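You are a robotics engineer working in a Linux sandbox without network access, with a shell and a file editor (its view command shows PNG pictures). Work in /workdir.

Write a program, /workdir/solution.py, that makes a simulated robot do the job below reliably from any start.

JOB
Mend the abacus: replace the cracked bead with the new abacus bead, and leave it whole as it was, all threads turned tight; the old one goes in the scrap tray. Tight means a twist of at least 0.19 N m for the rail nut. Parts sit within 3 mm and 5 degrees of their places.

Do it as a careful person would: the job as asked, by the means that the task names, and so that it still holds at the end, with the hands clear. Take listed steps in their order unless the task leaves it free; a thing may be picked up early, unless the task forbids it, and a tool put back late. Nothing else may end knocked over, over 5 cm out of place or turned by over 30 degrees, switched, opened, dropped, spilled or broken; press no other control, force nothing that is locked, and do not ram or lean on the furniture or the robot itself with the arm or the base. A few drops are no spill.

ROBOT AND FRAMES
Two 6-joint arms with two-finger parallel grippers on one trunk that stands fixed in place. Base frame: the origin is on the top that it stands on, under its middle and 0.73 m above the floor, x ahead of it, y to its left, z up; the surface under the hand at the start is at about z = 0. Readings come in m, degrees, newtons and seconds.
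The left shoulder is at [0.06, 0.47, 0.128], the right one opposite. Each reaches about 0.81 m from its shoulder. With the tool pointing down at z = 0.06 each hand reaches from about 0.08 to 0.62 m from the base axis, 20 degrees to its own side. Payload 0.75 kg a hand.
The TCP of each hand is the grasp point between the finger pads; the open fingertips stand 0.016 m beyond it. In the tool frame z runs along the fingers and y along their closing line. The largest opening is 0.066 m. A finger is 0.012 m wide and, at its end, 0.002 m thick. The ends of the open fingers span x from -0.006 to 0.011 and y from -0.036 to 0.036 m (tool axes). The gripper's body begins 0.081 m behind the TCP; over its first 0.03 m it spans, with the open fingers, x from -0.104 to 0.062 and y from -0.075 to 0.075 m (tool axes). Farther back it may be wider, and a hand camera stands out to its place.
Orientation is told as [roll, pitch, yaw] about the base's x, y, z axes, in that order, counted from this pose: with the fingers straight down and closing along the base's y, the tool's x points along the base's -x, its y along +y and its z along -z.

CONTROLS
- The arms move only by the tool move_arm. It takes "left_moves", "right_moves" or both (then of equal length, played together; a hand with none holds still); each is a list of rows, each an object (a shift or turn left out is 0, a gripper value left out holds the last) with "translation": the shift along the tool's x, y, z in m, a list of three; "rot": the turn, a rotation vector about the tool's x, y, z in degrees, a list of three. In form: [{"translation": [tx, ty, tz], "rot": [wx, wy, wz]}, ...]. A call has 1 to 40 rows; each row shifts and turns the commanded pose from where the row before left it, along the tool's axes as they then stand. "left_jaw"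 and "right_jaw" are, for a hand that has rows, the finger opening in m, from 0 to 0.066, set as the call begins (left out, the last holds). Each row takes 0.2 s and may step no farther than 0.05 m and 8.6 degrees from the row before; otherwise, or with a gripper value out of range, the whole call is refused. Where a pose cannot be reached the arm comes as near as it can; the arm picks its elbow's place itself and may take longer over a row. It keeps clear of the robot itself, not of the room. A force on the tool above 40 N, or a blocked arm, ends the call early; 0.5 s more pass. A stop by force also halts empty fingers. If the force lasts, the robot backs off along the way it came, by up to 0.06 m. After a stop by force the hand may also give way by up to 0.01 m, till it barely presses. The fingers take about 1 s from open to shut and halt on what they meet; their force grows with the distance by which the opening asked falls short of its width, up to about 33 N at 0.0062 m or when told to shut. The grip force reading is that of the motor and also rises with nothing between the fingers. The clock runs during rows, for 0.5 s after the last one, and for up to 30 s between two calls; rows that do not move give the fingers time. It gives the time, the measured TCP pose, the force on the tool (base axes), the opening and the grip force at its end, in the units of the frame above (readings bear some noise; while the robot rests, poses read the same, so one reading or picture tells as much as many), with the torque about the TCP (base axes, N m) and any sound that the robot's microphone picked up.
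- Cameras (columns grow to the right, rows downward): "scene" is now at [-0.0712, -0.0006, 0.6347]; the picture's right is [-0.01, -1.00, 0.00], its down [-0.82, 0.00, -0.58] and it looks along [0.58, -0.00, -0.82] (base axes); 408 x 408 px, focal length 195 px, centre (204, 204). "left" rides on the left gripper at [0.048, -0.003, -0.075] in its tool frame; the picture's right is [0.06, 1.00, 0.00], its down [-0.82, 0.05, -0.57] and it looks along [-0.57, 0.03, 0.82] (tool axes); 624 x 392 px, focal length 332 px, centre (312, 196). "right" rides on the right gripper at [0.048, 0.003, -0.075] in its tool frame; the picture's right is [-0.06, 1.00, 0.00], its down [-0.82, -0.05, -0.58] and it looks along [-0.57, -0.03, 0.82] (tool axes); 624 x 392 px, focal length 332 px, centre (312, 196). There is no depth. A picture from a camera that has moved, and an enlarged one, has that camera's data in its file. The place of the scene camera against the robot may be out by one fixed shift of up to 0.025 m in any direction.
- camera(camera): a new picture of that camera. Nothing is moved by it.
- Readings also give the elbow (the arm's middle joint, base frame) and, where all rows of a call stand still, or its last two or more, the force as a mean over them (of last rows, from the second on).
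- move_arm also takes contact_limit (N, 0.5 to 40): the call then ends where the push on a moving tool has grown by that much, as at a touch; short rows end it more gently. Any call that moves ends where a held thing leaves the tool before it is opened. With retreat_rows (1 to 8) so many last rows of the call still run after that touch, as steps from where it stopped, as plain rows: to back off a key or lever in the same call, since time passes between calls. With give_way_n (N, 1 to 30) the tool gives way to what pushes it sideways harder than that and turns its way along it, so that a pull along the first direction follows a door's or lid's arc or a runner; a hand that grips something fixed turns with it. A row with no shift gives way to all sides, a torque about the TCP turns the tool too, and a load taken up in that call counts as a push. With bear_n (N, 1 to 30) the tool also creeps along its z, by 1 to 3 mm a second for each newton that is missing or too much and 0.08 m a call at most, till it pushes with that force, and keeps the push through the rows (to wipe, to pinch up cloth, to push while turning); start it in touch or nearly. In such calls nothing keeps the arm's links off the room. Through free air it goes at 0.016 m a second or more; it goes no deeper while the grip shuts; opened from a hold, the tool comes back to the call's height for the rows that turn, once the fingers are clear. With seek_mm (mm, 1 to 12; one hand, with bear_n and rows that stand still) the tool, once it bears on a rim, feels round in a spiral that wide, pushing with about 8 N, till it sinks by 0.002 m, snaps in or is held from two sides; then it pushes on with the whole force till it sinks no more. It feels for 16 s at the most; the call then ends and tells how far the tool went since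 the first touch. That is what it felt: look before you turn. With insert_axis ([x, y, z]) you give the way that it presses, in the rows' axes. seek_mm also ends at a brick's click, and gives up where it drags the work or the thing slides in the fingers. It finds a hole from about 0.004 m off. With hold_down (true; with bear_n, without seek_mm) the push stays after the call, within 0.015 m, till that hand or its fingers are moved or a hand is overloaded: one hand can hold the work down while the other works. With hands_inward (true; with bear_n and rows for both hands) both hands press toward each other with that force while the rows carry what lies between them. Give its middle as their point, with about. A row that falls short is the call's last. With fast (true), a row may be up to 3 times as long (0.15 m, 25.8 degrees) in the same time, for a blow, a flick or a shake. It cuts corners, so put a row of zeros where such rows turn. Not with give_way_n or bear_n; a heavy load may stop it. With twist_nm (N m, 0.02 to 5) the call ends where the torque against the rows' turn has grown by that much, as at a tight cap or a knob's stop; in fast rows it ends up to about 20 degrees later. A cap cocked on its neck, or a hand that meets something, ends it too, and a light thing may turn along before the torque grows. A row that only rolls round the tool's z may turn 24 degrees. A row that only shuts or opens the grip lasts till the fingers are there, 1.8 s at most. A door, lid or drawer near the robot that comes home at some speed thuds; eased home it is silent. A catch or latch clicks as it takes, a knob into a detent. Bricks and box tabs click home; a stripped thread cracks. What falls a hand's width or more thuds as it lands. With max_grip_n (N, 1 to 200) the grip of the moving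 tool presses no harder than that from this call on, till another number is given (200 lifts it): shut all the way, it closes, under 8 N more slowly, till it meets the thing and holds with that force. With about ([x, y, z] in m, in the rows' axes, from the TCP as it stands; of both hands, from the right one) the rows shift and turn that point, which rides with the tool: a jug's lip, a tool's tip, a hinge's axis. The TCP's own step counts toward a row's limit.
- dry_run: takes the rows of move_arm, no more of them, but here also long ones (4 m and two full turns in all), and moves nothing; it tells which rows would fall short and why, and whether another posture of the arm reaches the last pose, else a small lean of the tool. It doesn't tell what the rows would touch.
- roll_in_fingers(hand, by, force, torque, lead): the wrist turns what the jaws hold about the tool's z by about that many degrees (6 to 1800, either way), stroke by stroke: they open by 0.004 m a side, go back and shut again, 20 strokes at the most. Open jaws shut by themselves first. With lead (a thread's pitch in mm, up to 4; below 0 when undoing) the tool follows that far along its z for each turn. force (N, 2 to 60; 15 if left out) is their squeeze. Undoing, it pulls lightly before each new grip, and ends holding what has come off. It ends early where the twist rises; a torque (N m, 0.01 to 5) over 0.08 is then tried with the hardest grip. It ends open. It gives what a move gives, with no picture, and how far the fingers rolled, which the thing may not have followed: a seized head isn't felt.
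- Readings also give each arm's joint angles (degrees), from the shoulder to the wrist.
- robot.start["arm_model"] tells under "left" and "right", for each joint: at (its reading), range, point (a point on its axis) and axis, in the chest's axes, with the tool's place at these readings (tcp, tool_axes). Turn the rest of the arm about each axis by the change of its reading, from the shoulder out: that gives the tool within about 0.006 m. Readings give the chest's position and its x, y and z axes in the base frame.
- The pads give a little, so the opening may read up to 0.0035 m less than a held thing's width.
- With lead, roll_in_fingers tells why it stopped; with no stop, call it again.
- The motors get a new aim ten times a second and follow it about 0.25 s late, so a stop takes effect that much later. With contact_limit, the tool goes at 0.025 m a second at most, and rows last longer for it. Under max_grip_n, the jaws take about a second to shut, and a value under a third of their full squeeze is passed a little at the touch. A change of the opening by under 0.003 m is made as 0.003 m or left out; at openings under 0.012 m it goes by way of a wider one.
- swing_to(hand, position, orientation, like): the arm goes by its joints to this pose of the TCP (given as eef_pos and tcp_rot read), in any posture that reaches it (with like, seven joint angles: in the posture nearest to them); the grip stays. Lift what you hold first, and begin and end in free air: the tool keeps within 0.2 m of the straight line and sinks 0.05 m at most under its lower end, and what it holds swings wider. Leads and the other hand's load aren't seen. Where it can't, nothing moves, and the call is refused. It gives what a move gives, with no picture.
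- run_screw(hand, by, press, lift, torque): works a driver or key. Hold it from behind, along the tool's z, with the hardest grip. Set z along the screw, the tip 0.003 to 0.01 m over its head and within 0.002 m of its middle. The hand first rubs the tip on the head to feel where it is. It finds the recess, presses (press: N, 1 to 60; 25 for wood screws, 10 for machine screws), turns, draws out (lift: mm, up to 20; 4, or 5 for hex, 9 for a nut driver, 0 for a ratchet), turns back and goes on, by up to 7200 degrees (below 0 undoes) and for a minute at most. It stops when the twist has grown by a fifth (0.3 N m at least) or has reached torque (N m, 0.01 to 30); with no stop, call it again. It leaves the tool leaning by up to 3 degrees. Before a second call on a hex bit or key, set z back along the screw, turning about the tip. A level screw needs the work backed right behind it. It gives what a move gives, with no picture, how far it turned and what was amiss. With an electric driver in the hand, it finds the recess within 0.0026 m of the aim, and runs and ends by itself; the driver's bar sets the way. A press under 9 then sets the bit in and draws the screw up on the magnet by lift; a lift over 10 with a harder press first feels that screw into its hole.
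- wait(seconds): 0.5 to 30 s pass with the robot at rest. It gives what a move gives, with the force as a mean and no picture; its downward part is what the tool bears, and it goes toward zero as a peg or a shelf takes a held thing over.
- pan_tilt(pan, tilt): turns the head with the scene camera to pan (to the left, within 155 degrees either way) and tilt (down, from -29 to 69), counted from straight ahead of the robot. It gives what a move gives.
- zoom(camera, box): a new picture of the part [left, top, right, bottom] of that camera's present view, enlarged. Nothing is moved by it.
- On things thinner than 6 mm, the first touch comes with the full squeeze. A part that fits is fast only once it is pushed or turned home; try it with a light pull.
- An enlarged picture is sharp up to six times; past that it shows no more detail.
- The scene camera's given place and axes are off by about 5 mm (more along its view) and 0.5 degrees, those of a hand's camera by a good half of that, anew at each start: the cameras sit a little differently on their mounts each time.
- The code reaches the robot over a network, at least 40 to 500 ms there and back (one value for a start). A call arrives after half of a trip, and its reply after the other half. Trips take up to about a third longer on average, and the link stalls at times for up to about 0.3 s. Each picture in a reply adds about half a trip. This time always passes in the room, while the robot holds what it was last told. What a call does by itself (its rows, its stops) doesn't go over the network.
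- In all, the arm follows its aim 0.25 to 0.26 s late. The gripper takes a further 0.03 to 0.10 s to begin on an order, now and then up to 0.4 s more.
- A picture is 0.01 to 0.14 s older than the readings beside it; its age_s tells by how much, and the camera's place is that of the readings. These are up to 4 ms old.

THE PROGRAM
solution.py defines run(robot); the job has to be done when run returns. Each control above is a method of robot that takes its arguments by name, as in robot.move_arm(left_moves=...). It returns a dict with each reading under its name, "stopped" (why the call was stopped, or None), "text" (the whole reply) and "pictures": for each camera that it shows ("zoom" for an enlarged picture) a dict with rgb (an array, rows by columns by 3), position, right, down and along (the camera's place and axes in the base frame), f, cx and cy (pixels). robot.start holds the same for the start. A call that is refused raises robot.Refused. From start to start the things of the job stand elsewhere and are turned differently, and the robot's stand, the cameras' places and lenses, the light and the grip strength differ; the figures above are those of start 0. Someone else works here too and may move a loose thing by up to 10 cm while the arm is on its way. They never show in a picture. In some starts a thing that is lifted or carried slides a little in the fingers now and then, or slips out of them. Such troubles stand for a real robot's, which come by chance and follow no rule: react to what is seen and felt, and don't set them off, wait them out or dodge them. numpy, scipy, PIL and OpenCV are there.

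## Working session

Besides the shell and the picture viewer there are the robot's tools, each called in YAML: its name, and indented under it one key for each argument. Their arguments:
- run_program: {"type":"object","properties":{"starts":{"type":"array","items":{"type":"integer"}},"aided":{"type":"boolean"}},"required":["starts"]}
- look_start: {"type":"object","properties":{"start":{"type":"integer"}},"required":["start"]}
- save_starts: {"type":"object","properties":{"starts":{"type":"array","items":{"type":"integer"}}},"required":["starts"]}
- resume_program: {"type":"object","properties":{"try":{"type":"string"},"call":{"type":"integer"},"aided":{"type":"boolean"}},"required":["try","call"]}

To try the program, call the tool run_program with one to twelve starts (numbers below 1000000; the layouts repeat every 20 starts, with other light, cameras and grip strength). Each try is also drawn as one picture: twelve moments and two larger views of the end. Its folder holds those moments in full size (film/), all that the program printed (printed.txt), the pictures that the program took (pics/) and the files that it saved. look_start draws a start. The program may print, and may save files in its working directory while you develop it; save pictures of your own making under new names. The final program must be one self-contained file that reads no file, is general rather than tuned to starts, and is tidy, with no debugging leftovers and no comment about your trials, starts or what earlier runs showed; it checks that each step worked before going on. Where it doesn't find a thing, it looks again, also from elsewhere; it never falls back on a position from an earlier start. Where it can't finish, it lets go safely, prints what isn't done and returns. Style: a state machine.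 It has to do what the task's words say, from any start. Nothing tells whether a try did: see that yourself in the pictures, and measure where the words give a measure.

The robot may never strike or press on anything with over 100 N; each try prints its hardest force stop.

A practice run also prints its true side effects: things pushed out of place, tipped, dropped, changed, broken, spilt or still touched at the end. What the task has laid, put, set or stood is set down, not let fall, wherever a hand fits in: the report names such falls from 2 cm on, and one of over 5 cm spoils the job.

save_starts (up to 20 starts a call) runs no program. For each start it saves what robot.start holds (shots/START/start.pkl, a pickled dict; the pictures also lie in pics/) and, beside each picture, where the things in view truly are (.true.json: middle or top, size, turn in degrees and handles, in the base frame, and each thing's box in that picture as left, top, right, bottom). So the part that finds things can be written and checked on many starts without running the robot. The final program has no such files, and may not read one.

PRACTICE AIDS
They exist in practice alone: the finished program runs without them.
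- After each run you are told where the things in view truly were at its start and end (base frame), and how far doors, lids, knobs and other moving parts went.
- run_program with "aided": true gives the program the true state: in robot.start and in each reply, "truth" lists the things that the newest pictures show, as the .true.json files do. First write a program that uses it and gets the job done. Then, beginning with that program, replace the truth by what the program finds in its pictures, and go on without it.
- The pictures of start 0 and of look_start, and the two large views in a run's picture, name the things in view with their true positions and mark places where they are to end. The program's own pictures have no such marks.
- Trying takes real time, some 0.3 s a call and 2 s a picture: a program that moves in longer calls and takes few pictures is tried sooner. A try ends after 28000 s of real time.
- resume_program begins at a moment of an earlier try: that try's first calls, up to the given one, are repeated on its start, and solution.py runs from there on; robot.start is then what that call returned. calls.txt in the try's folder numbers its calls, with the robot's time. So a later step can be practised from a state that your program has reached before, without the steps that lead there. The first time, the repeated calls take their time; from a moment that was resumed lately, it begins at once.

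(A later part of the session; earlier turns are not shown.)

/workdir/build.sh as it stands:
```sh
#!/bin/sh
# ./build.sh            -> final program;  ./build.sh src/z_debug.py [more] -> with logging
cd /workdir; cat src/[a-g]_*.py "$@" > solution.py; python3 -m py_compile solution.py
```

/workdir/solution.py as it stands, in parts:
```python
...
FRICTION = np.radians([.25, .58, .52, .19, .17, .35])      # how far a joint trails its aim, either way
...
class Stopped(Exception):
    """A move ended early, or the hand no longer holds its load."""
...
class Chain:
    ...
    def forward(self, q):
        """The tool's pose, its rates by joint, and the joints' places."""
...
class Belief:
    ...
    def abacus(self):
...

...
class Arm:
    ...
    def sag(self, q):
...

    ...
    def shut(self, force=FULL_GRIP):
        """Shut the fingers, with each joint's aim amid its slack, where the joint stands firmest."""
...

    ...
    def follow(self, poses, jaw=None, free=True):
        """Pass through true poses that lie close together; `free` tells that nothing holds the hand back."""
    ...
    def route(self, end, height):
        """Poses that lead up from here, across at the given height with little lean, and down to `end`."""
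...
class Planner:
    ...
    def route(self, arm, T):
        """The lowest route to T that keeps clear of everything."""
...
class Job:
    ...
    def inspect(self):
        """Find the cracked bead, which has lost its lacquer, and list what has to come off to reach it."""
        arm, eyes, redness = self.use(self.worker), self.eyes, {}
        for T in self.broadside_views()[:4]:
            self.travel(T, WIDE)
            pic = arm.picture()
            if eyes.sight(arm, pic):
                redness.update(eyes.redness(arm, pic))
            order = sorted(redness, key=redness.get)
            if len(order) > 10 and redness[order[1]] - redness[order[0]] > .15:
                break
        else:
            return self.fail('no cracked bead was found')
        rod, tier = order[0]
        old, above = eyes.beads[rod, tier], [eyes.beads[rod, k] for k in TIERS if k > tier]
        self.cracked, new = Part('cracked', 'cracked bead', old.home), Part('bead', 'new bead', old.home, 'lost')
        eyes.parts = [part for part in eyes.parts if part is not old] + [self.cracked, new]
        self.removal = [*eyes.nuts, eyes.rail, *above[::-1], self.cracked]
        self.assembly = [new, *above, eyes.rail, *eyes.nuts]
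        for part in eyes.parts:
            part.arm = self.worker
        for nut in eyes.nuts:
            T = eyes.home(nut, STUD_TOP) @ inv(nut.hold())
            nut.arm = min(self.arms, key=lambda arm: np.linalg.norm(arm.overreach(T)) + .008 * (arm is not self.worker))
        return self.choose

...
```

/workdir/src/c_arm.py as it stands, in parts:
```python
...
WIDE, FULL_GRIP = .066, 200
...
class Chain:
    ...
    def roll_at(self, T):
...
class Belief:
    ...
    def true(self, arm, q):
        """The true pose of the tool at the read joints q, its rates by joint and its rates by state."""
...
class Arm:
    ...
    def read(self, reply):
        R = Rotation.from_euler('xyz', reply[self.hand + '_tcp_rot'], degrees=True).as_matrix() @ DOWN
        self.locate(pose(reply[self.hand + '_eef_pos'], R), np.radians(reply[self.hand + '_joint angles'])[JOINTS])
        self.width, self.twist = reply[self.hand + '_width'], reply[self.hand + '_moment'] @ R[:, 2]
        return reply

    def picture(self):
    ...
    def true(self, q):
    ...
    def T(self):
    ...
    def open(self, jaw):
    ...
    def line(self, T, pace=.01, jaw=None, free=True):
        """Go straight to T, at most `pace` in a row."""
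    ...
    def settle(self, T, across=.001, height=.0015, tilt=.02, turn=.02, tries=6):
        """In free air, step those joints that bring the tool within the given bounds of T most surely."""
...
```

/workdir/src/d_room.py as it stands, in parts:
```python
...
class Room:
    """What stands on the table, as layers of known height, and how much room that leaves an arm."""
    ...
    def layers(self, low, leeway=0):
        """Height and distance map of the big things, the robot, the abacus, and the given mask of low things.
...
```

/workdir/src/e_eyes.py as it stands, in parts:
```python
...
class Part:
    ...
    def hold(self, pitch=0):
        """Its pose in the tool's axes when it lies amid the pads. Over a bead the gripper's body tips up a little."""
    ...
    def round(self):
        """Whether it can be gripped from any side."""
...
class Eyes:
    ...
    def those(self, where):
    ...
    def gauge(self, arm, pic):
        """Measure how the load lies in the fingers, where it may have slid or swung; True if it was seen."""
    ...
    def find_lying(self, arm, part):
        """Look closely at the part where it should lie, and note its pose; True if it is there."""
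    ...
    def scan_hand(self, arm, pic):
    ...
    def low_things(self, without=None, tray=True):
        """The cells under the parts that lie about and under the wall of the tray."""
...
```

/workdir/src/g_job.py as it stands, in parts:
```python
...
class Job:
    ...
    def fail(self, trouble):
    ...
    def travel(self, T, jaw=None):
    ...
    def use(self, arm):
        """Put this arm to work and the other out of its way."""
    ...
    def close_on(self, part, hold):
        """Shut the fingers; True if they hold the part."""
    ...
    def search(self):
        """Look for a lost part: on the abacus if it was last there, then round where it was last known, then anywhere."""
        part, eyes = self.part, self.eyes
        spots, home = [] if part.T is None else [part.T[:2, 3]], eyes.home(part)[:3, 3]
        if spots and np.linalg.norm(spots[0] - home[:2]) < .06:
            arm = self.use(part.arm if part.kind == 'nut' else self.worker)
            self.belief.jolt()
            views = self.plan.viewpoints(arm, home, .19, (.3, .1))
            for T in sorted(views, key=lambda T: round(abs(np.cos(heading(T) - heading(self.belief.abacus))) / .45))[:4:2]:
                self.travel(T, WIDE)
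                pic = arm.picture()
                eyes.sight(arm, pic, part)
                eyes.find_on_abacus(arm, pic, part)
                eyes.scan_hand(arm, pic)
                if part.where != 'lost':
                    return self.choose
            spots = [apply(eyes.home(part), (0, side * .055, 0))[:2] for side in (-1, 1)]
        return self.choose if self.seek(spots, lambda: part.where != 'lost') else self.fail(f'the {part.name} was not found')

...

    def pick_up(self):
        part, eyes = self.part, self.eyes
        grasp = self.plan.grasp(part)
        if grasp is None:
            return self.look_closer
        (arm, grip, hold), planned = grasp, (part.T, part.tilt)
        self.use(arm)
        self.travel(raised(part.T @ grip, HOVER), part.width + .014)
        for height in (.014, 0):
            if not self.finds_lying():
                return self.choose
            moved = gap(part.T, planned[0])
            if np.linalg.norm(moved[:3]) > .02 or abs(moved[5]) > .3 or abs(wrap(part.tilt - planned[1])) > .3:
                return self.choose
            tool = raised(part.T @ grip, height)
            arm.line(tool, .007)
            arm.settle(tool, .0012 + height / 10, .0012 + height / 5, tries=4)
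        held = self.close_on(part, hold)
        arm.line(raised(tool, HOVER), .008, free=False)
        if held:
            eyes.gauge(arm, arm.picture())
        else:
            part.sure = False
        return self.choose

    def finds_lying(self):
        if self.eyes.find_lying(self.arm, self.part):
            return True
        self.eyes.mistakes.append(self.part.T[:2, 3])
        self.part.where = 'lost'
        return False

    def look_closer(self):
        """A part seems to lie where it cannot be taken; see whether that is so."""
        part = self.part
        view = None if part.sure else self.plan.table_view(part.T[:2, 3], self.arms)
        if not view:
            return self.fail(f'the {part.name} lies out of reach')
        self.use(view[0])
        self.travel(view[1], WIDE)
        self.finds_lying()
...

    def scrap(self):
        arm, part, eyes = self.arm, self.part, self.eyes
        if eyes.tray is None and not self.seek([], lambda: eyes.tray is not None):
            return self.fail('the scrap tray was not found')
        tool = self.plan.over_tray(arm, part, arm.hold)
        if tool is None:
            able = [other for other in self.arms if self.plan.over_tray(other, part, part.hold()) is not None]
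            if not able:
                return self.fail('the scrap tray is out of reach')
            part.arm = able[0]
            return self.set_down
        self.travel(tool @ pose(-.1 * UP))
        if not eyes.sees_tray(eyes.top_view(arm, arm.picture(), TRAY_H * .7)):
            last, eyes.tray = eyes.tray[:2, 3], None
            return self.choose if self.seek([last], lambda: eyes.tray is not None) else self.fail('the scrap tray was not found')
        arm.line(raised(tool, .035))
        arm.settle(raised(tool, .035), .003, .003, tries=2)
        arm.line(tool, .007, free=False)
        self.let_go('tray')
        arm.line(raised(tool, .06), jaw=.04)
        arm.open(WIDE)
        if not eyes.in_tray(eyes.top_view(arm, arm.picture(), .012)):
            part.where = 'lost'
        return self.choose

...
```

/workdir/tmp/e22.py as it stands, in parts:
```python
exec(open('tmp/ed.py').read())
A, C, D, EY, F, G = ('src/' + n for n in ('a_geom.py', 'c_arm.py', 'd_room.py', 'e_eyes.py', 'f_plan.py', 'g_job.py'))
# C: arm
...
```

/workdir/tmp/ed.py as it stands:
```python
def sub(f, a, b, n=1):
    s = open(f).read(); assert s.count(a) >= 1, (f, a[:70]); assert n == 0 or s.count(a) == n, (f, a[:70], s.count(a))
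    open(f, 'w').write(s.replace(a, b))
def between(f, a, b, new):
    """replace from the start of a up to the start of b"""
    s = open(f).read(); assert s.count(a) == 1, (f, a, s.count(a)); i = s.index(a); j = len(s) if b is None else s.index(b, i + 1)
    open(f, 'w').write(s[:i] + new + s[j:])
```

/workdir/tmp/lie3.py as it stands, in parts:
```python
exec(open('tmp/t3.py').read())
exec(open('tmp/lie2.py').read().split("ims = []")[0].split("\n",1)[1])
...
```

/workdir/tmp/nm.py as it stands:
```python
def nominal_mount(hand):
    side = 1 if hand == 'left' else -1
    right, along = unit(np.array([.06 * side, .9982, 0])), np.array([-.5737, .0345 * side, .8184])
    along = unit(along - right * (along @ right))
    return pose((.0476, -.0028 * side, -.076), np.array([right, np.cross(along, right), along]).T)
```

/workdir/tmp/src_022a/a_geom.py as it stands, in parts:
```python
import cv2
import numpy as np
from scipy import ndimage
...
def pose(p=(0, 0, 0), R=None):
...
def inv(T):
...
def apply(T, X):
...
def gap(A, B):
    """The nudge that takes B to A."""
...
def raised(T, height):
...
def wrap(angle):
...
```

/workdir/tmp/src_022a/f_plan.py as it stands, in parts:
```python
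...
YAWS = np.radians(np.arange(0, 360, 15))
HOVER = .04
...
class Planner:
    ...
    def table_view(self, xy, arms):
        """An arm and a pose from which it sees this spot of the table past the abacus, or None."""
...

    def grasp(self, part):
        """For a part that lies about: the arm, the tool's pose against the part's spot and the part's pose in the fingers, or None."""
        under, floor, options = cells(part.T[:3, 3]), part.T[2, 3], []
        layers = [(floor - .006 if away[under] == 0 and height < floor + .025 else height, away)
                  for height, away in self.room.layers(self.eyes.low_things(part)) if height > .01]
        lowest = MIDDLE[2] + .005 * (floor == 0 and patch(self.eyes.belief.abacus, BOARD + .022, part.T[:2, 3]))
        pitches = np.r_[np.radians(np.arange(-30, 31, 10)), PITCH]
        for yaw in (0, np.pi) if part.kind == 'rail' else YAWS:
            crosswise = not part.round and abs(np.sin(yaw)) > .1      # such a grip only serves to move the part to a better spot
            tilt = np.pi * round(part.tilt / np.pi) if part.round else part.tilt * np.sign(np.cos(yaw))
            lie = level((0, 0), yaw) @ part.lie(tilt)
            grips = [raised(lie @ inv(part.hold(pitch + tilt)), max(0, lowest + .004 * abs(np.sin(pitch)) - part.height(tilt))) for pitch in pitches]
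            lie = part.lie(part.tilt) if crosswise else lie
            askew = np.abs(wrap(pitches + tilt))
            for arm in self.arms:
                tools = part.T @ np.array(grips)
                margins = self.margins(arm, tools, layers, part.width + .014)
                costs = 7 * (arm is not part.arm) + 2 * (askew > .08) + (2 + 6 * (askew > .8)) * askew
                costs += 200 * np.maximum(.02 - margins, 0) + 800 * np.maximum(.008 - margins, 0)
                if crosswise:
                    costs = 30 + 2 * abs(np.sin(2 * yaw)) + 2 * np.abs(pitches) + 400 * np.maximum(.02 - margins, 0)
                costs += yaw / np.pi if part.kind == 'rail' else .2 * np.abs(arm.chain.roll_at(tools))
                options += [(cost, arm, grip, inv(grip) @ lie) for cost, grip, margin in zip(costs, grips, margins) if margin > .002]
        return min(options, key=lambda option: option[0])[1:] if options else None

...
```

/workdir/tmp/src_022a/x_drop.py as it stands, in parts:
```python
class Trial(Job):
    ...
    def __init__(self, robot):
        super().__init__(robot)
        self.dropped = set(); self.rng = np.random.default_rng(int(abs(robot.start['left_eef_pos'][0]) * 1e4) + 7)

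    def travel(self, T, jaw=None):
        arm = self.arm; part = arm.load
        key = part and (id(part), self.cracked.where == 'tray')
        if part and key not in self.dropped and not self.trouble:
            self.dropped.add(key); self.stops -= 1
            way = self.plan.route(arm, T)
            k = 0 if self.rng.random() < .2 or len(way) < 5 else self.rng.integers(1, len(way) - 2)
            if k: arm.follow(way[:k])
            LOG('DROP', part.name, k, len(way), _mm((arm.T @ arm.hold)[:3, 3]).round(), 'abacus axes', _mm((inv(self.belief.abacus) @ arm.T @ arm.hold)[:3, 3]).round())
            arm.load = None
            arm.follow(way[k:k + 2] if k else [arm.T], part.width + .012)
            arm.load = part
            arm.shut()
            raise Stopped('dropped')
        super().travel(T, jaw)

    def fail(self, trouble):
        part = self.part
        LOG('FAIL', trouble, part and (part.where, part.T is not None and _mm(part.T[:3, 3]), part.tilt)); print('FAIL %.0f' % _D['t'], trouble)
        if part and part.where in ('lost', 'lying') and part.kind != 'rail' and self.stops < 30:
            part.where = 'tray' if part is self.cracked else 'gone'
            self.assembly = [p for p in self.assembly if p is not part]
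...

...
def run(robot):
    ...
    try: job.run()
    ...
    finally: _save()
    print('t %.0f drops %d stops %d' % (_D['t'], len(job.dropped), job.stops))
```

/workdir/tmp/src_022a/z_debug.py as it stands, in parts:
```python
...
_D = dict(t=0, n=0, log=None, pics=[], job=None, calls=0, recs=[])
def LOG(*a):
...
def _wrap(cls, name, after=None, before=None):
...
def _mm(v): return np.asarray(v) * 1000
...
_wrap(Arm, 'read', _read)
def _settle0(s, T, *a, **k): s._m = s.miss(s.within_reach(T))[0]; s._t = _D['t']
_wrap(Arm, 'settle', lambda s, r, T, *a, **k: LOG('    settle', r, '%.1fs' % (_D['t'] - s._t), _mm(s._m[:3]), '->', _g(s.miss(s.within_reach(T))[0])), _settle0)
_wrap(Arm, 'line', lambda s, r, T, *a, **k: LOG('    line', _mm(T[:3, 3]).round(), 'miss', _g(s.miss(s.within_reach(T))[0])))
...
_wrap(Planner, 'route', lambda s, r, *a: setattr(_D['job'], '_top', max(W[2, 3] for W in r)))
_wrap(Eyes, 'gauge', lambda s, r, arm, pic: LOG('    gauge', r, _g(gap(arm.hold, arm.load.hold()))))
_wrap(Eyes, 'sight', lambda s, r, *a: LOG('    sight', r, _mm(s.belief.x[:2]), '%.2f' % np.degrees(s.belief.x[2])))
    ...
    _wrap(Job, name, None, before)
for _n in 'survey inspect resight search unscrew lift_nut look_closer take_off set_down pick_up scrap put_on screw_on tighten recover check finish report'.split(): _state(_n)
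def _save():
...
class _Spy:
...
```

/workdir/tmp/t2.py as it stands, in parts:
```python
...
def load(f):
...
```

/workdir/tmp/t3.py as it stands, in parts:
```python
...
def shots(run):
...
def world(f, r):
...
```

```bash
cd /workdir && cat > tmp/e22b.py <<'E'
exec(open('tmp/ed.py').read())
A, C, D, EY, F, G = ('src/' + n for n in ('a_geom.py', 'c_arm.py', 'd_room.py', 'e_eyes.py', 'f_plan.py', 'g_job.py'))
sub(F, "    def grasp(self, part):", "    def grasp(self, part, leeway=0):")
sub(F, "self.room.layers(self.eyes.low_things(part)) if height", "self.room.layers(self.eyes.low_things(part), leeway) if height")
sub(F, """        for yaw in (0, np.pi) if part.kind == 'rail' else YAWS:
""", """        for yaw, shift in product((0, np.pi), (0, -.04, .04, -.08, .08)) if part.kind == 'rail' else product(YAWS, [0]):
""")
sub(F, """            grips = [raised(lie @ inv(part.hold(pitch + tilt)), max(0, lowest + .004 * abs(np.sin(pitch)) - part.height(tilt))) for pitch in pitches]
""", """            grips = [pose((shift, 0, max(0, lowest + .004 * abs(np.sin(pitch)) - part.height(tilt)))) @ lie @ inv(part.hold(pitch + tilt))
                     for pitch in pitches]
""")
sub(F, """                costs += yaw / np.pi if part.kind == 'rail' else .2 * np.abs(arm.chain.roll_at(tools))
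""", """                costs += yaw / np.pi + 120 * abs(shift) if part.kind == 'rail' else .2 * np.abs(arm.chain.roll_at(tools))
                costs += 3 * sum((np.abs(tools - T) < (.3, .3, .3, .02)).all((1, 2)) for T in part.slips)
""")
sub(A, "import cv2\n", "from itertools import product\n\nimport cv2\n")
between(G, "    def pick_up(self):", "    def scrap(self):", '''    def pick_up(self):
        part, eyes = self.part, self.eyes
        grasp = self.plan.grasp(part) or part.sure and self.plan.grasp(part, leeway=.03)
        if not grasp:
            return self.make_room if part.sure else self.look_closer
        (arm, grip, hold), planned = grasp, (part.T, part.tilt)
        self.use(arm)
        part.slips.append(part.T @ grip)
        self.travel(raised(part.T @ grip, HOVER), part.width + .014)
        for height in (.014, 0):
            found, moved = self.finds_lying(), gap(part.T, planned[0])
            if not found or np.linalg.norm(moved[:3]) > .02 or abs(moved[5]) > .3 or abs(wrap(part.tilt - planned[1])) > .3:
                part.slips.pop()
                return self.choose
            tool = raised(part.T @ grip, height)
            arm.line(tool, .007)
            arm.settle(tool, .0012 + height / 10, .0012 + height / 5, tries=4)
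        held = self.close_on(part, hold)
        arm.line(raised(tool, HOVER), .008, free=False)
        if held:
            eyes.gauge(arm, arm.picture())
            part.slips.clear()
        else:
            part.sure = False
        return self.choose

    def finds_lying(self):
        if self.eyes.find_lying(self.arm, self.part):
            return True
        self.eyes.mistakes.append(self.part.T[:2, 3])
        self.part.where = 'lost'
        return False

    def look_closer(self):
        """A part seems to lie where it cannot be taken; see whether that is so."""
        view = self.plan.table_view(self.part.T[:2, 3], self.arms)
        if not view:
            return self.make_room
        self.use(view[0])
        self.travel(view[1], WIDE)
        self.finds_lying()
        return self.choose

    def make_room(self):
        """Move a neighbour that is in the way of the fingers; with none, give up this find and look elsewhere."""
        part = self.part
        for other in self.eyes.those('lying'):
            apart = np.linalg.norm(apply(other.T, other.spine)[:, None] - apply(part.T, part.spine), axis=2).min()
            if other is not part and apart < .044 and self.plan.grasp(other):
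                self.part = other
                return self.pick_up
        self.eyes.mistakes += [part.T[:2, 3]] * 2
        part.where = 'lost'
        return self.choose

''')
sub(G, "self.fail(f'the {part.name} was not found')", "self.fail(f'the {part.name} was not found within reach')")
Z = 'src/z_debug.py'
sub(Z, "look_closer take_off", "look_closer make_room take_off")
between(Z, "        odd = [", "        return r\ndef run", """        for x in t:
            if any(k in x['name'] for k in ('bead', 'nut', 'rail')) and 'centre' in x:
                c, tilt = np.array(x['centre']), x.get('tilt') or 0
                old = _D.setdefault('seen', {}).get(x['name'])
                held = _D['job'].arm and _D['job'].arm.load and np.linalg.norm(_D['job'].arm.T[:3, 3] - c) < .03
                if not held and (old is None and (c[2] < .02 or tilt > 12) or old and (np.linalg.norm(c - old[0]) > .004 or abs(tilt - old[1]) > 10)):
                    LOG('      TRUTH', x['name'], _mm(c).round(), 'tilt', tilt)
                if not held: _D['seen'][x['name']] = (c, tilt)
""")
sub('tmp/t3.py', "Room(B)", "Room(B, [np.array([.06,.47]), np.array([.06,-.47])])")
E
python3 tmp/e22b.py && ./build.sh && python3 tmp/plan.py 1 9 | tail -40; python3 -c "
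import json;d=json.load(open('/workdir/shots/0/pics/000_scene.true.json'));d=d['things'] if isinstance(d,dict) else d
for x in d[:60]: print({k:v for k,v in x.items() if k!='box'})" | cut -c1-200 | head -12
```

```text
0 [-154.   24.] ok ['nut 0', 'l p30', 'down 0', 'l p0'] 0.6s
0 [65. 63.] nograsp ['nut 0'] 0.1s
0 [-26.  41.] nograsp ['bead 0'] 0.1s
0 [-99.  42.] nograsp ['nut 0'] 0.1s
0 [114. -55.] ok ['nut 0', 'l p20', 'down 0', 'l p0'] 0.6s
0 [ 132. -190.] ok ['bead 90', 'l p35', 'down 13', 'l p2'] 0.5s
0 [-244.   15.] ok ['nut 90', 'l p37', 'down 11', 'l p0'] 0.6s
0 [132.  46.] ok ['nut 90', 'r p20', 'down 90', 'r p42', 'down -17', 'l p0'] 2.0s
0 [ 48. -86.] ok ['bead 90', 'l p18', 'down 90', 'l p44', 'down -9', 'l p2'] 1.1s
3 [-158.   42.] ok ['nut 90', 'l p30', 'down 90', 'l p42', 'down -11', 'l p0'] 1.1s
3 [ 45. -57.] nograsp ['nut 90'] 0.1s
3 [-64. -75.] nograsp ['bead 0'] 0.1s
3 [-74. -87.] nograsp ['nut 180'] 0.1s
3 [174. -69.] ok ['nut 0', 'l p30', 'down 0', 'l p0'] 0.6s
3 [115.  53.] ok ['bead 90', 'l p44', 'down -9', 'l p2'] 0.6s
3 [-114.   53.] ok ['nut 0', 'l p30', 'down 0', 'l p0'] 0.6s
3 [200. -24.] ok ['nut 90', 'r p42', 'down 90', 'l p20', 'down 90', 'l p42', 'down -11', 'l p0'] 1.8s
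3 [-14.  54.] ok ['bead 90', 'l p35', 'down 90', 'l p35', 'down 13', 'l p2'] 1.2s
4 [-158.  -84.] ok ['nut 180', 'l p37', 'down 101', 'l p37', 'down 11', 'l p0'] 1.0s
4 [ 106. -158.] ok ['nut 180', 'l p42', 'down 101', 'l p42', 'down -11', 'l p0'] 1.2s
4 [ -23. -100.] ok ['bead 0', 'l p2'] 0.1s
4 [-143.   -9.] ok ['nut 90', 'l p30', 'down 90', 'l p42', 'down -11', 'l p0'] 1.2s
4 [157.  27.] ok ['nut 180', 'r p42', 'down 101', 'r p42', 'down -11', 'l p0'] 1.9s
4 [-2. 60.] ok ['bead 90', 'r p35', 'down 90', 'r p44', 'down -9', 'l p2'] 2.0s
4 [-129.  -50.] ok ['nut 90', 'l p30', 'down 90', 'l p42', 'down -11', 'l p0'] 1.2s
4 [203. 107.] ok ['nut 90', 'r p42', 'down -11', 'l p0'] 1.4s
4 [-178.   43.] ok ['bead 0', 'l p2'] 0.1s
12 [-37.  41.] ok ['nut 0', 'l p30', 'down 0', 'l p0'] 0.6s
12 [155. -12.] ok ['nut 90', 'r p20', 'down 90', 'l p42', 'down -11', 'l p0'] 1.3s
12 [-102.  -77.] nograsp ['bead 90'] 0.1s
12 [-132.   -4.] ok ['nut 180', 'l p30', 'down 108', 'l p37', 'down 11', 'l p0'] 1.0s
12 [ 38. -81.] nograsp ['nut 90'] 0.1s
12 [ 63. -74.] nograsp ['bead 90'] 0.1s
12 [-107.  -82.] ok ['nut 90', 'l p0', 'down 90', 'l p42', 'down -11', 'l p0'] 1.2s
12 [140. -17.] ok ['nut 0', 'r p30', 'down 0', 'l p0'] 1.4s
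12 [-138.   46.] ok ['bead 40', 'l p35'] 0.1s
Counter({'ok': 27, 'nograsp': 9})
{'name': 'abacus bead', 'centre': [0.338, 0.168, 0.033], 'size': [0.029, 0.029, 0.017], 'yaw': -90.0, 'tilt': 0, 'foot_top_z': [0.024, 0.041]}
{'name': 'abacus bead', 'centre': [0.338, 0.134, 0.033], 'size': [0.029, 0.029, 0.017], 'yaw': -90.0, 'tilt': 0, 'foot_top_z': [0.024, 0.041]}
{'name': 'abacus bead', 'centre': [0.338, 0.1, 0.033], 'size': [0.029, 0.029, 0.017], 'yaw': -90.0, 'tilt': 0, 'foot_top_z': [0.024, 0.041]}
{'name': 'abacus bead', 'centre': [0.338, 0.066, 0.033], 'size': [0.029, 0.029, 0.017], 'yaw': -90.0, 'tilt': 0, 'foot_top_z': [0.024, 0.041]}
{'name': 'abacus bead', 'centre': [0.338, 0.032, 0.033], 'size': [0.029, 0.029, 0.017], 'yaw': -90.0, 'tilt': 0, 'foot_top_z': [0.024, 0.041]}
{'name': 'abacus beam', 'centre': [0.338, 0.1, 0.059], 'size': [0.175, 0.024, 0.012], 'yaw': -90.0, 'tilt': 0, 'foot_top_z': [0.053, 0.065]}
{'name': 'abacus bead', 'centre': [0.338, 0.168, 0.074], 'size': [0.029, 0.029, 0.017], 'yaw': -90.0, 'tilt': 0, 'foot_top_z': [0.065, 0.082]}
{'name': 'abacus bead', 'centre': [0.338, 0.168, 0.091], 'size': [0.029, 0.029, 0.017], 'yaw': -90.0, 'tilt': 0, 'foot_top_z': [0.082, 0.099]}
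{'name': 'abacus bead', 'centre': [0.338, 0.168, 0.108], 'size': [0.029, 0.029, 0.017], 'yaw': -90.0, 'tilt': 0, 'foot_top_z': [0.099, 0.116]}
{'name': 'abacus bead', 'centre': [0.338, 0.168, 0.125], 'size': [0.029, 0.029, 0.017], 'yaw': -90.0, 'tilt': 0, 'foot_top_z': [0.116, 0.133]}
{'name': 'abacus bead', 'centre': [0.338, 0.134, 0.074], 'size': [0.029, 0.029, 0.017], 'yaw': -90.0, 'tilt': 0, 'foot_top_z': [0.065, 0.082]}
{'name': 'abacus bead', 'centre': [0.338, 0.134, 0.091], 'size': [0.029, 0.029, 0.017], 'yaw': -90.0, 'tilt': 0, 'foot_top_z': [0.082, 0.099]}
```

```bash
cd /workdir && cat > tmp/e22c.py <<'E'
exec(open('tmp/ed.py').read())
Z = 'src/z_debug.py'
between(Z, "        for x in t:\n", "        return r\ndef run", """        arm = _D['job'].arm
        odd = [(x['name'][-9:], *(int(1000 * v) for v in x['centre']), x.get('tilt')) for x in t if any(k in x['name'] for k in ('bead', 'nut', 'rail')) and 'centre' in x
               and (x['centre'][2] < .024 or (x.get('tilt') or 0) > 12) and not (arm and arm.load and np.linalg.norm(arm.T[:3, 3] - x['centre']) < .03)]
        new = [o for o in odd if not any(o[0] == p[0] and np.abs(np.subtract(o[1:], p[1:])).max() < 5 for p in _D.setdefault('seen', []))]
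        _D['seen'] = _D.get('seen', []) + new
        if new: LOG('      TRUTH', new)
""")
sub(Z, "def _settle0(s, T, *a, **k): s._m", "def _settle0(s, T, *a, **k): s._b = s.bias; s._m")
sub(Z, "LOG('    settle', r, '%.1fs'", "LOG('    settle', _lag(s), '%.1fs'")
sub(Z, "def _settle0(", """def _lag(s):
    lag = s.aim - s.q - s.sag(s.q) + s.bias - s._b
    return 'lag%.0f' % (1000 * np.linalg.norm(s.chain.forward(s.q)[1][:3] @ (lag - np.clip(lag, -FRICTION, FRICTION))))
def _settle0(""")
sub(Z, "_wrap(Eyes, 'gauge'", "_wrap(Planner, 'grasp', lambda s, r, part, **k: LOG('    grasp', part.name, k, _mm(part.T[:3, 3]), 'tilt %.0f' % np.degrees(part.tilt), r and (r[0].hand, 'lean %.0f' % np.degrees(np.arccos(-r[1][2, 2])), _mm(r[1][:3, 3]))))\n_wrap(Eyes, 'gauge'")
E
python3 tmp/e22c.py; cat > src/x_drop2.py <<'E'


class Trial(Job):
    """Development only: parts are let fall several times on their way back to the abacus."""
    def __init__(self, robot):
        super().__init__(robot)
        self.dropped = []; self.rng = np.random.default_rng(int(abs(robot.start['left_eef_pos'][0]) * 1e4) + 7); self.armed = False

    def put_on(self):
        part = self.part
        self.armed = self.dropped.count(part) < {'nut': 3, 'rail': 1}.get(part.kind, part.name == 'new bead') and _D['t'] < 1250
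        try: return super().put_on()
        finally: self.armed = False

    def travel(self, T, jaw=None):
        arm = self.arm; part = arm.load
        if self.armed:
            self.armed = False
            self.dropped.append(part); self.stops -= 1; part.tries = 0
            way = self.plan.route(arm, T)
            k = self.rng.integers(len(way) // 4, len(way) - 2)
            if k: arm.follow(way[:k])
            LOG('DROP', part.name, k, len(way), _mm((arm.T @ arm.hold)[:3, 3]).round(), 'abacus axes', _mm((inv(self.belief.abacus) @ arm.T @ arm.hold)[:3, 3]).round())
            arm.load = None
            arm.follow(way[k:k + 2] if k else [arm.T], part.width + .012)
            arm.load = part
            arm.shut()
            raise Stopped('dropped')
        super().travel(T, jaw)

    def fail(self, trouble):
        part = self.part
        LOG('FAIL', trouble, part and (part.where, part.T is not None and _mm(part.T[:3, 3]), part.tilt)); print('FAIL %.0f' % _D['t'], trouble)
        if part and part.where in ('lost', 'lying') and part.kind != 'rail' and self.stops < 30:
            part.where = 'tray' if part is self.cracked else 'gone'
            self.assembly = [p for p in self.assembly if p is not part]
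            return self.choose
        return super().fail(trouble)


def run(robot):
    _D['log'] = open('log.txt', 'w'); _D['job'] = job = Trial(_Spy(robot)); _D['cap'] = 1650
    try: job.run()
    except Exception: LOG(traceback.format_exc()); print(traceback.format_exc()[-500:])
    finally: _save()
    print('t %.0f drops %d stops %d' % (_D['t'], len(job.dropped), job.stops))
E
./build.sh src/z_debug.py src/x_drop2.py && python3 -m pyflakes solution.py 2>/dev/null | head
```

```text
(no output)
```

```bash
cd /workdir && cat tmp/t2.py | head -20; cat > tmp/chk.py <<'E'
exec(open('tmp/t3.py').read())
for run, ns in (('021_start71', (129,)),):
    for f, r in shots(run):
        if r[0] in ns:
            arm, eyes = world(f, r); p = eyes.rail
            print(p.where, p.T[:3,3]); print(eyes.find_lying(arm, p), p.T[:3,3])
            print(eyes.scan_hand(arm, arm.picture()).sum())
# nut classification
for run in ('021_start65','021_start60','021_start72','021_start74'):
    k = 0
    for f, r in shots(run):
        if r[8]: continue
        arm, eyes = world(f, r)
        ps = [p for p in eyes.nuts if p.where == 'lying' and np.linalg.norm(p.T[:2,3]-arm.T[:2,3]) < .02 and arm.T[2,3] < .07]
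        if ps and k < 8:
            k += 1; p = ps[0]; t0 = p.tilt; p.sure = False
            print(run, r[0], '%.0f' % np.degrees(t0), eyes.find_lying(arm, p), '%.0f' % np.degrees(p.tilt))
E
python3 tmp/chk.py
```

```text
import pickle,glob,json,time,sys
exec(''.join(open(f).read() for f in sorted(glob.glob('src/[a-g]_*.py')))+open('tmp/nm.py').read())
from PIL import Image
np.set_printoptions(precision=3,suppress=True,linewidth=200)
def load(f):
    c=json.load(open(f[:-4]+'.json')); c['rgb']=np.array(Image.open(f).convert('RGB')); return c
def tile(ims,cols,out='tmp/a.png',sc=1):
    ims=[cv2.resize(np.ascontiguousarray(i),None,fx=sc,fy=sc,interpolation=cv2.INTER_AREA) for i in ims]
    h=max(i.shape[0] for i in ims); w=max(i.shape[1] for i in ims); W=np.zeros((h*((len(ims)+cols-1)//cols),w*cols,3),np.uint8)
    for k,i in enumerate(ims): W[k//cols*h:k//cols*h+i.shape[0],k%cols*w:k%cols*w+i.shape[1]]=i
    Image.fromarray(W).save(out)
lying [0.163 0.181 0.   ]
True [0.17  0.193 0.   ]
9458
021_start74 164 0 True 180
021_start74 165 180 True -180
021_start74 166 180 True -180
021_start74 169 0 True 0
021_start74 170 0 True -0
021_start74 173 0 True -0
021_start74 174 -0 True -0
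021_start74 175 -0 True -0
```

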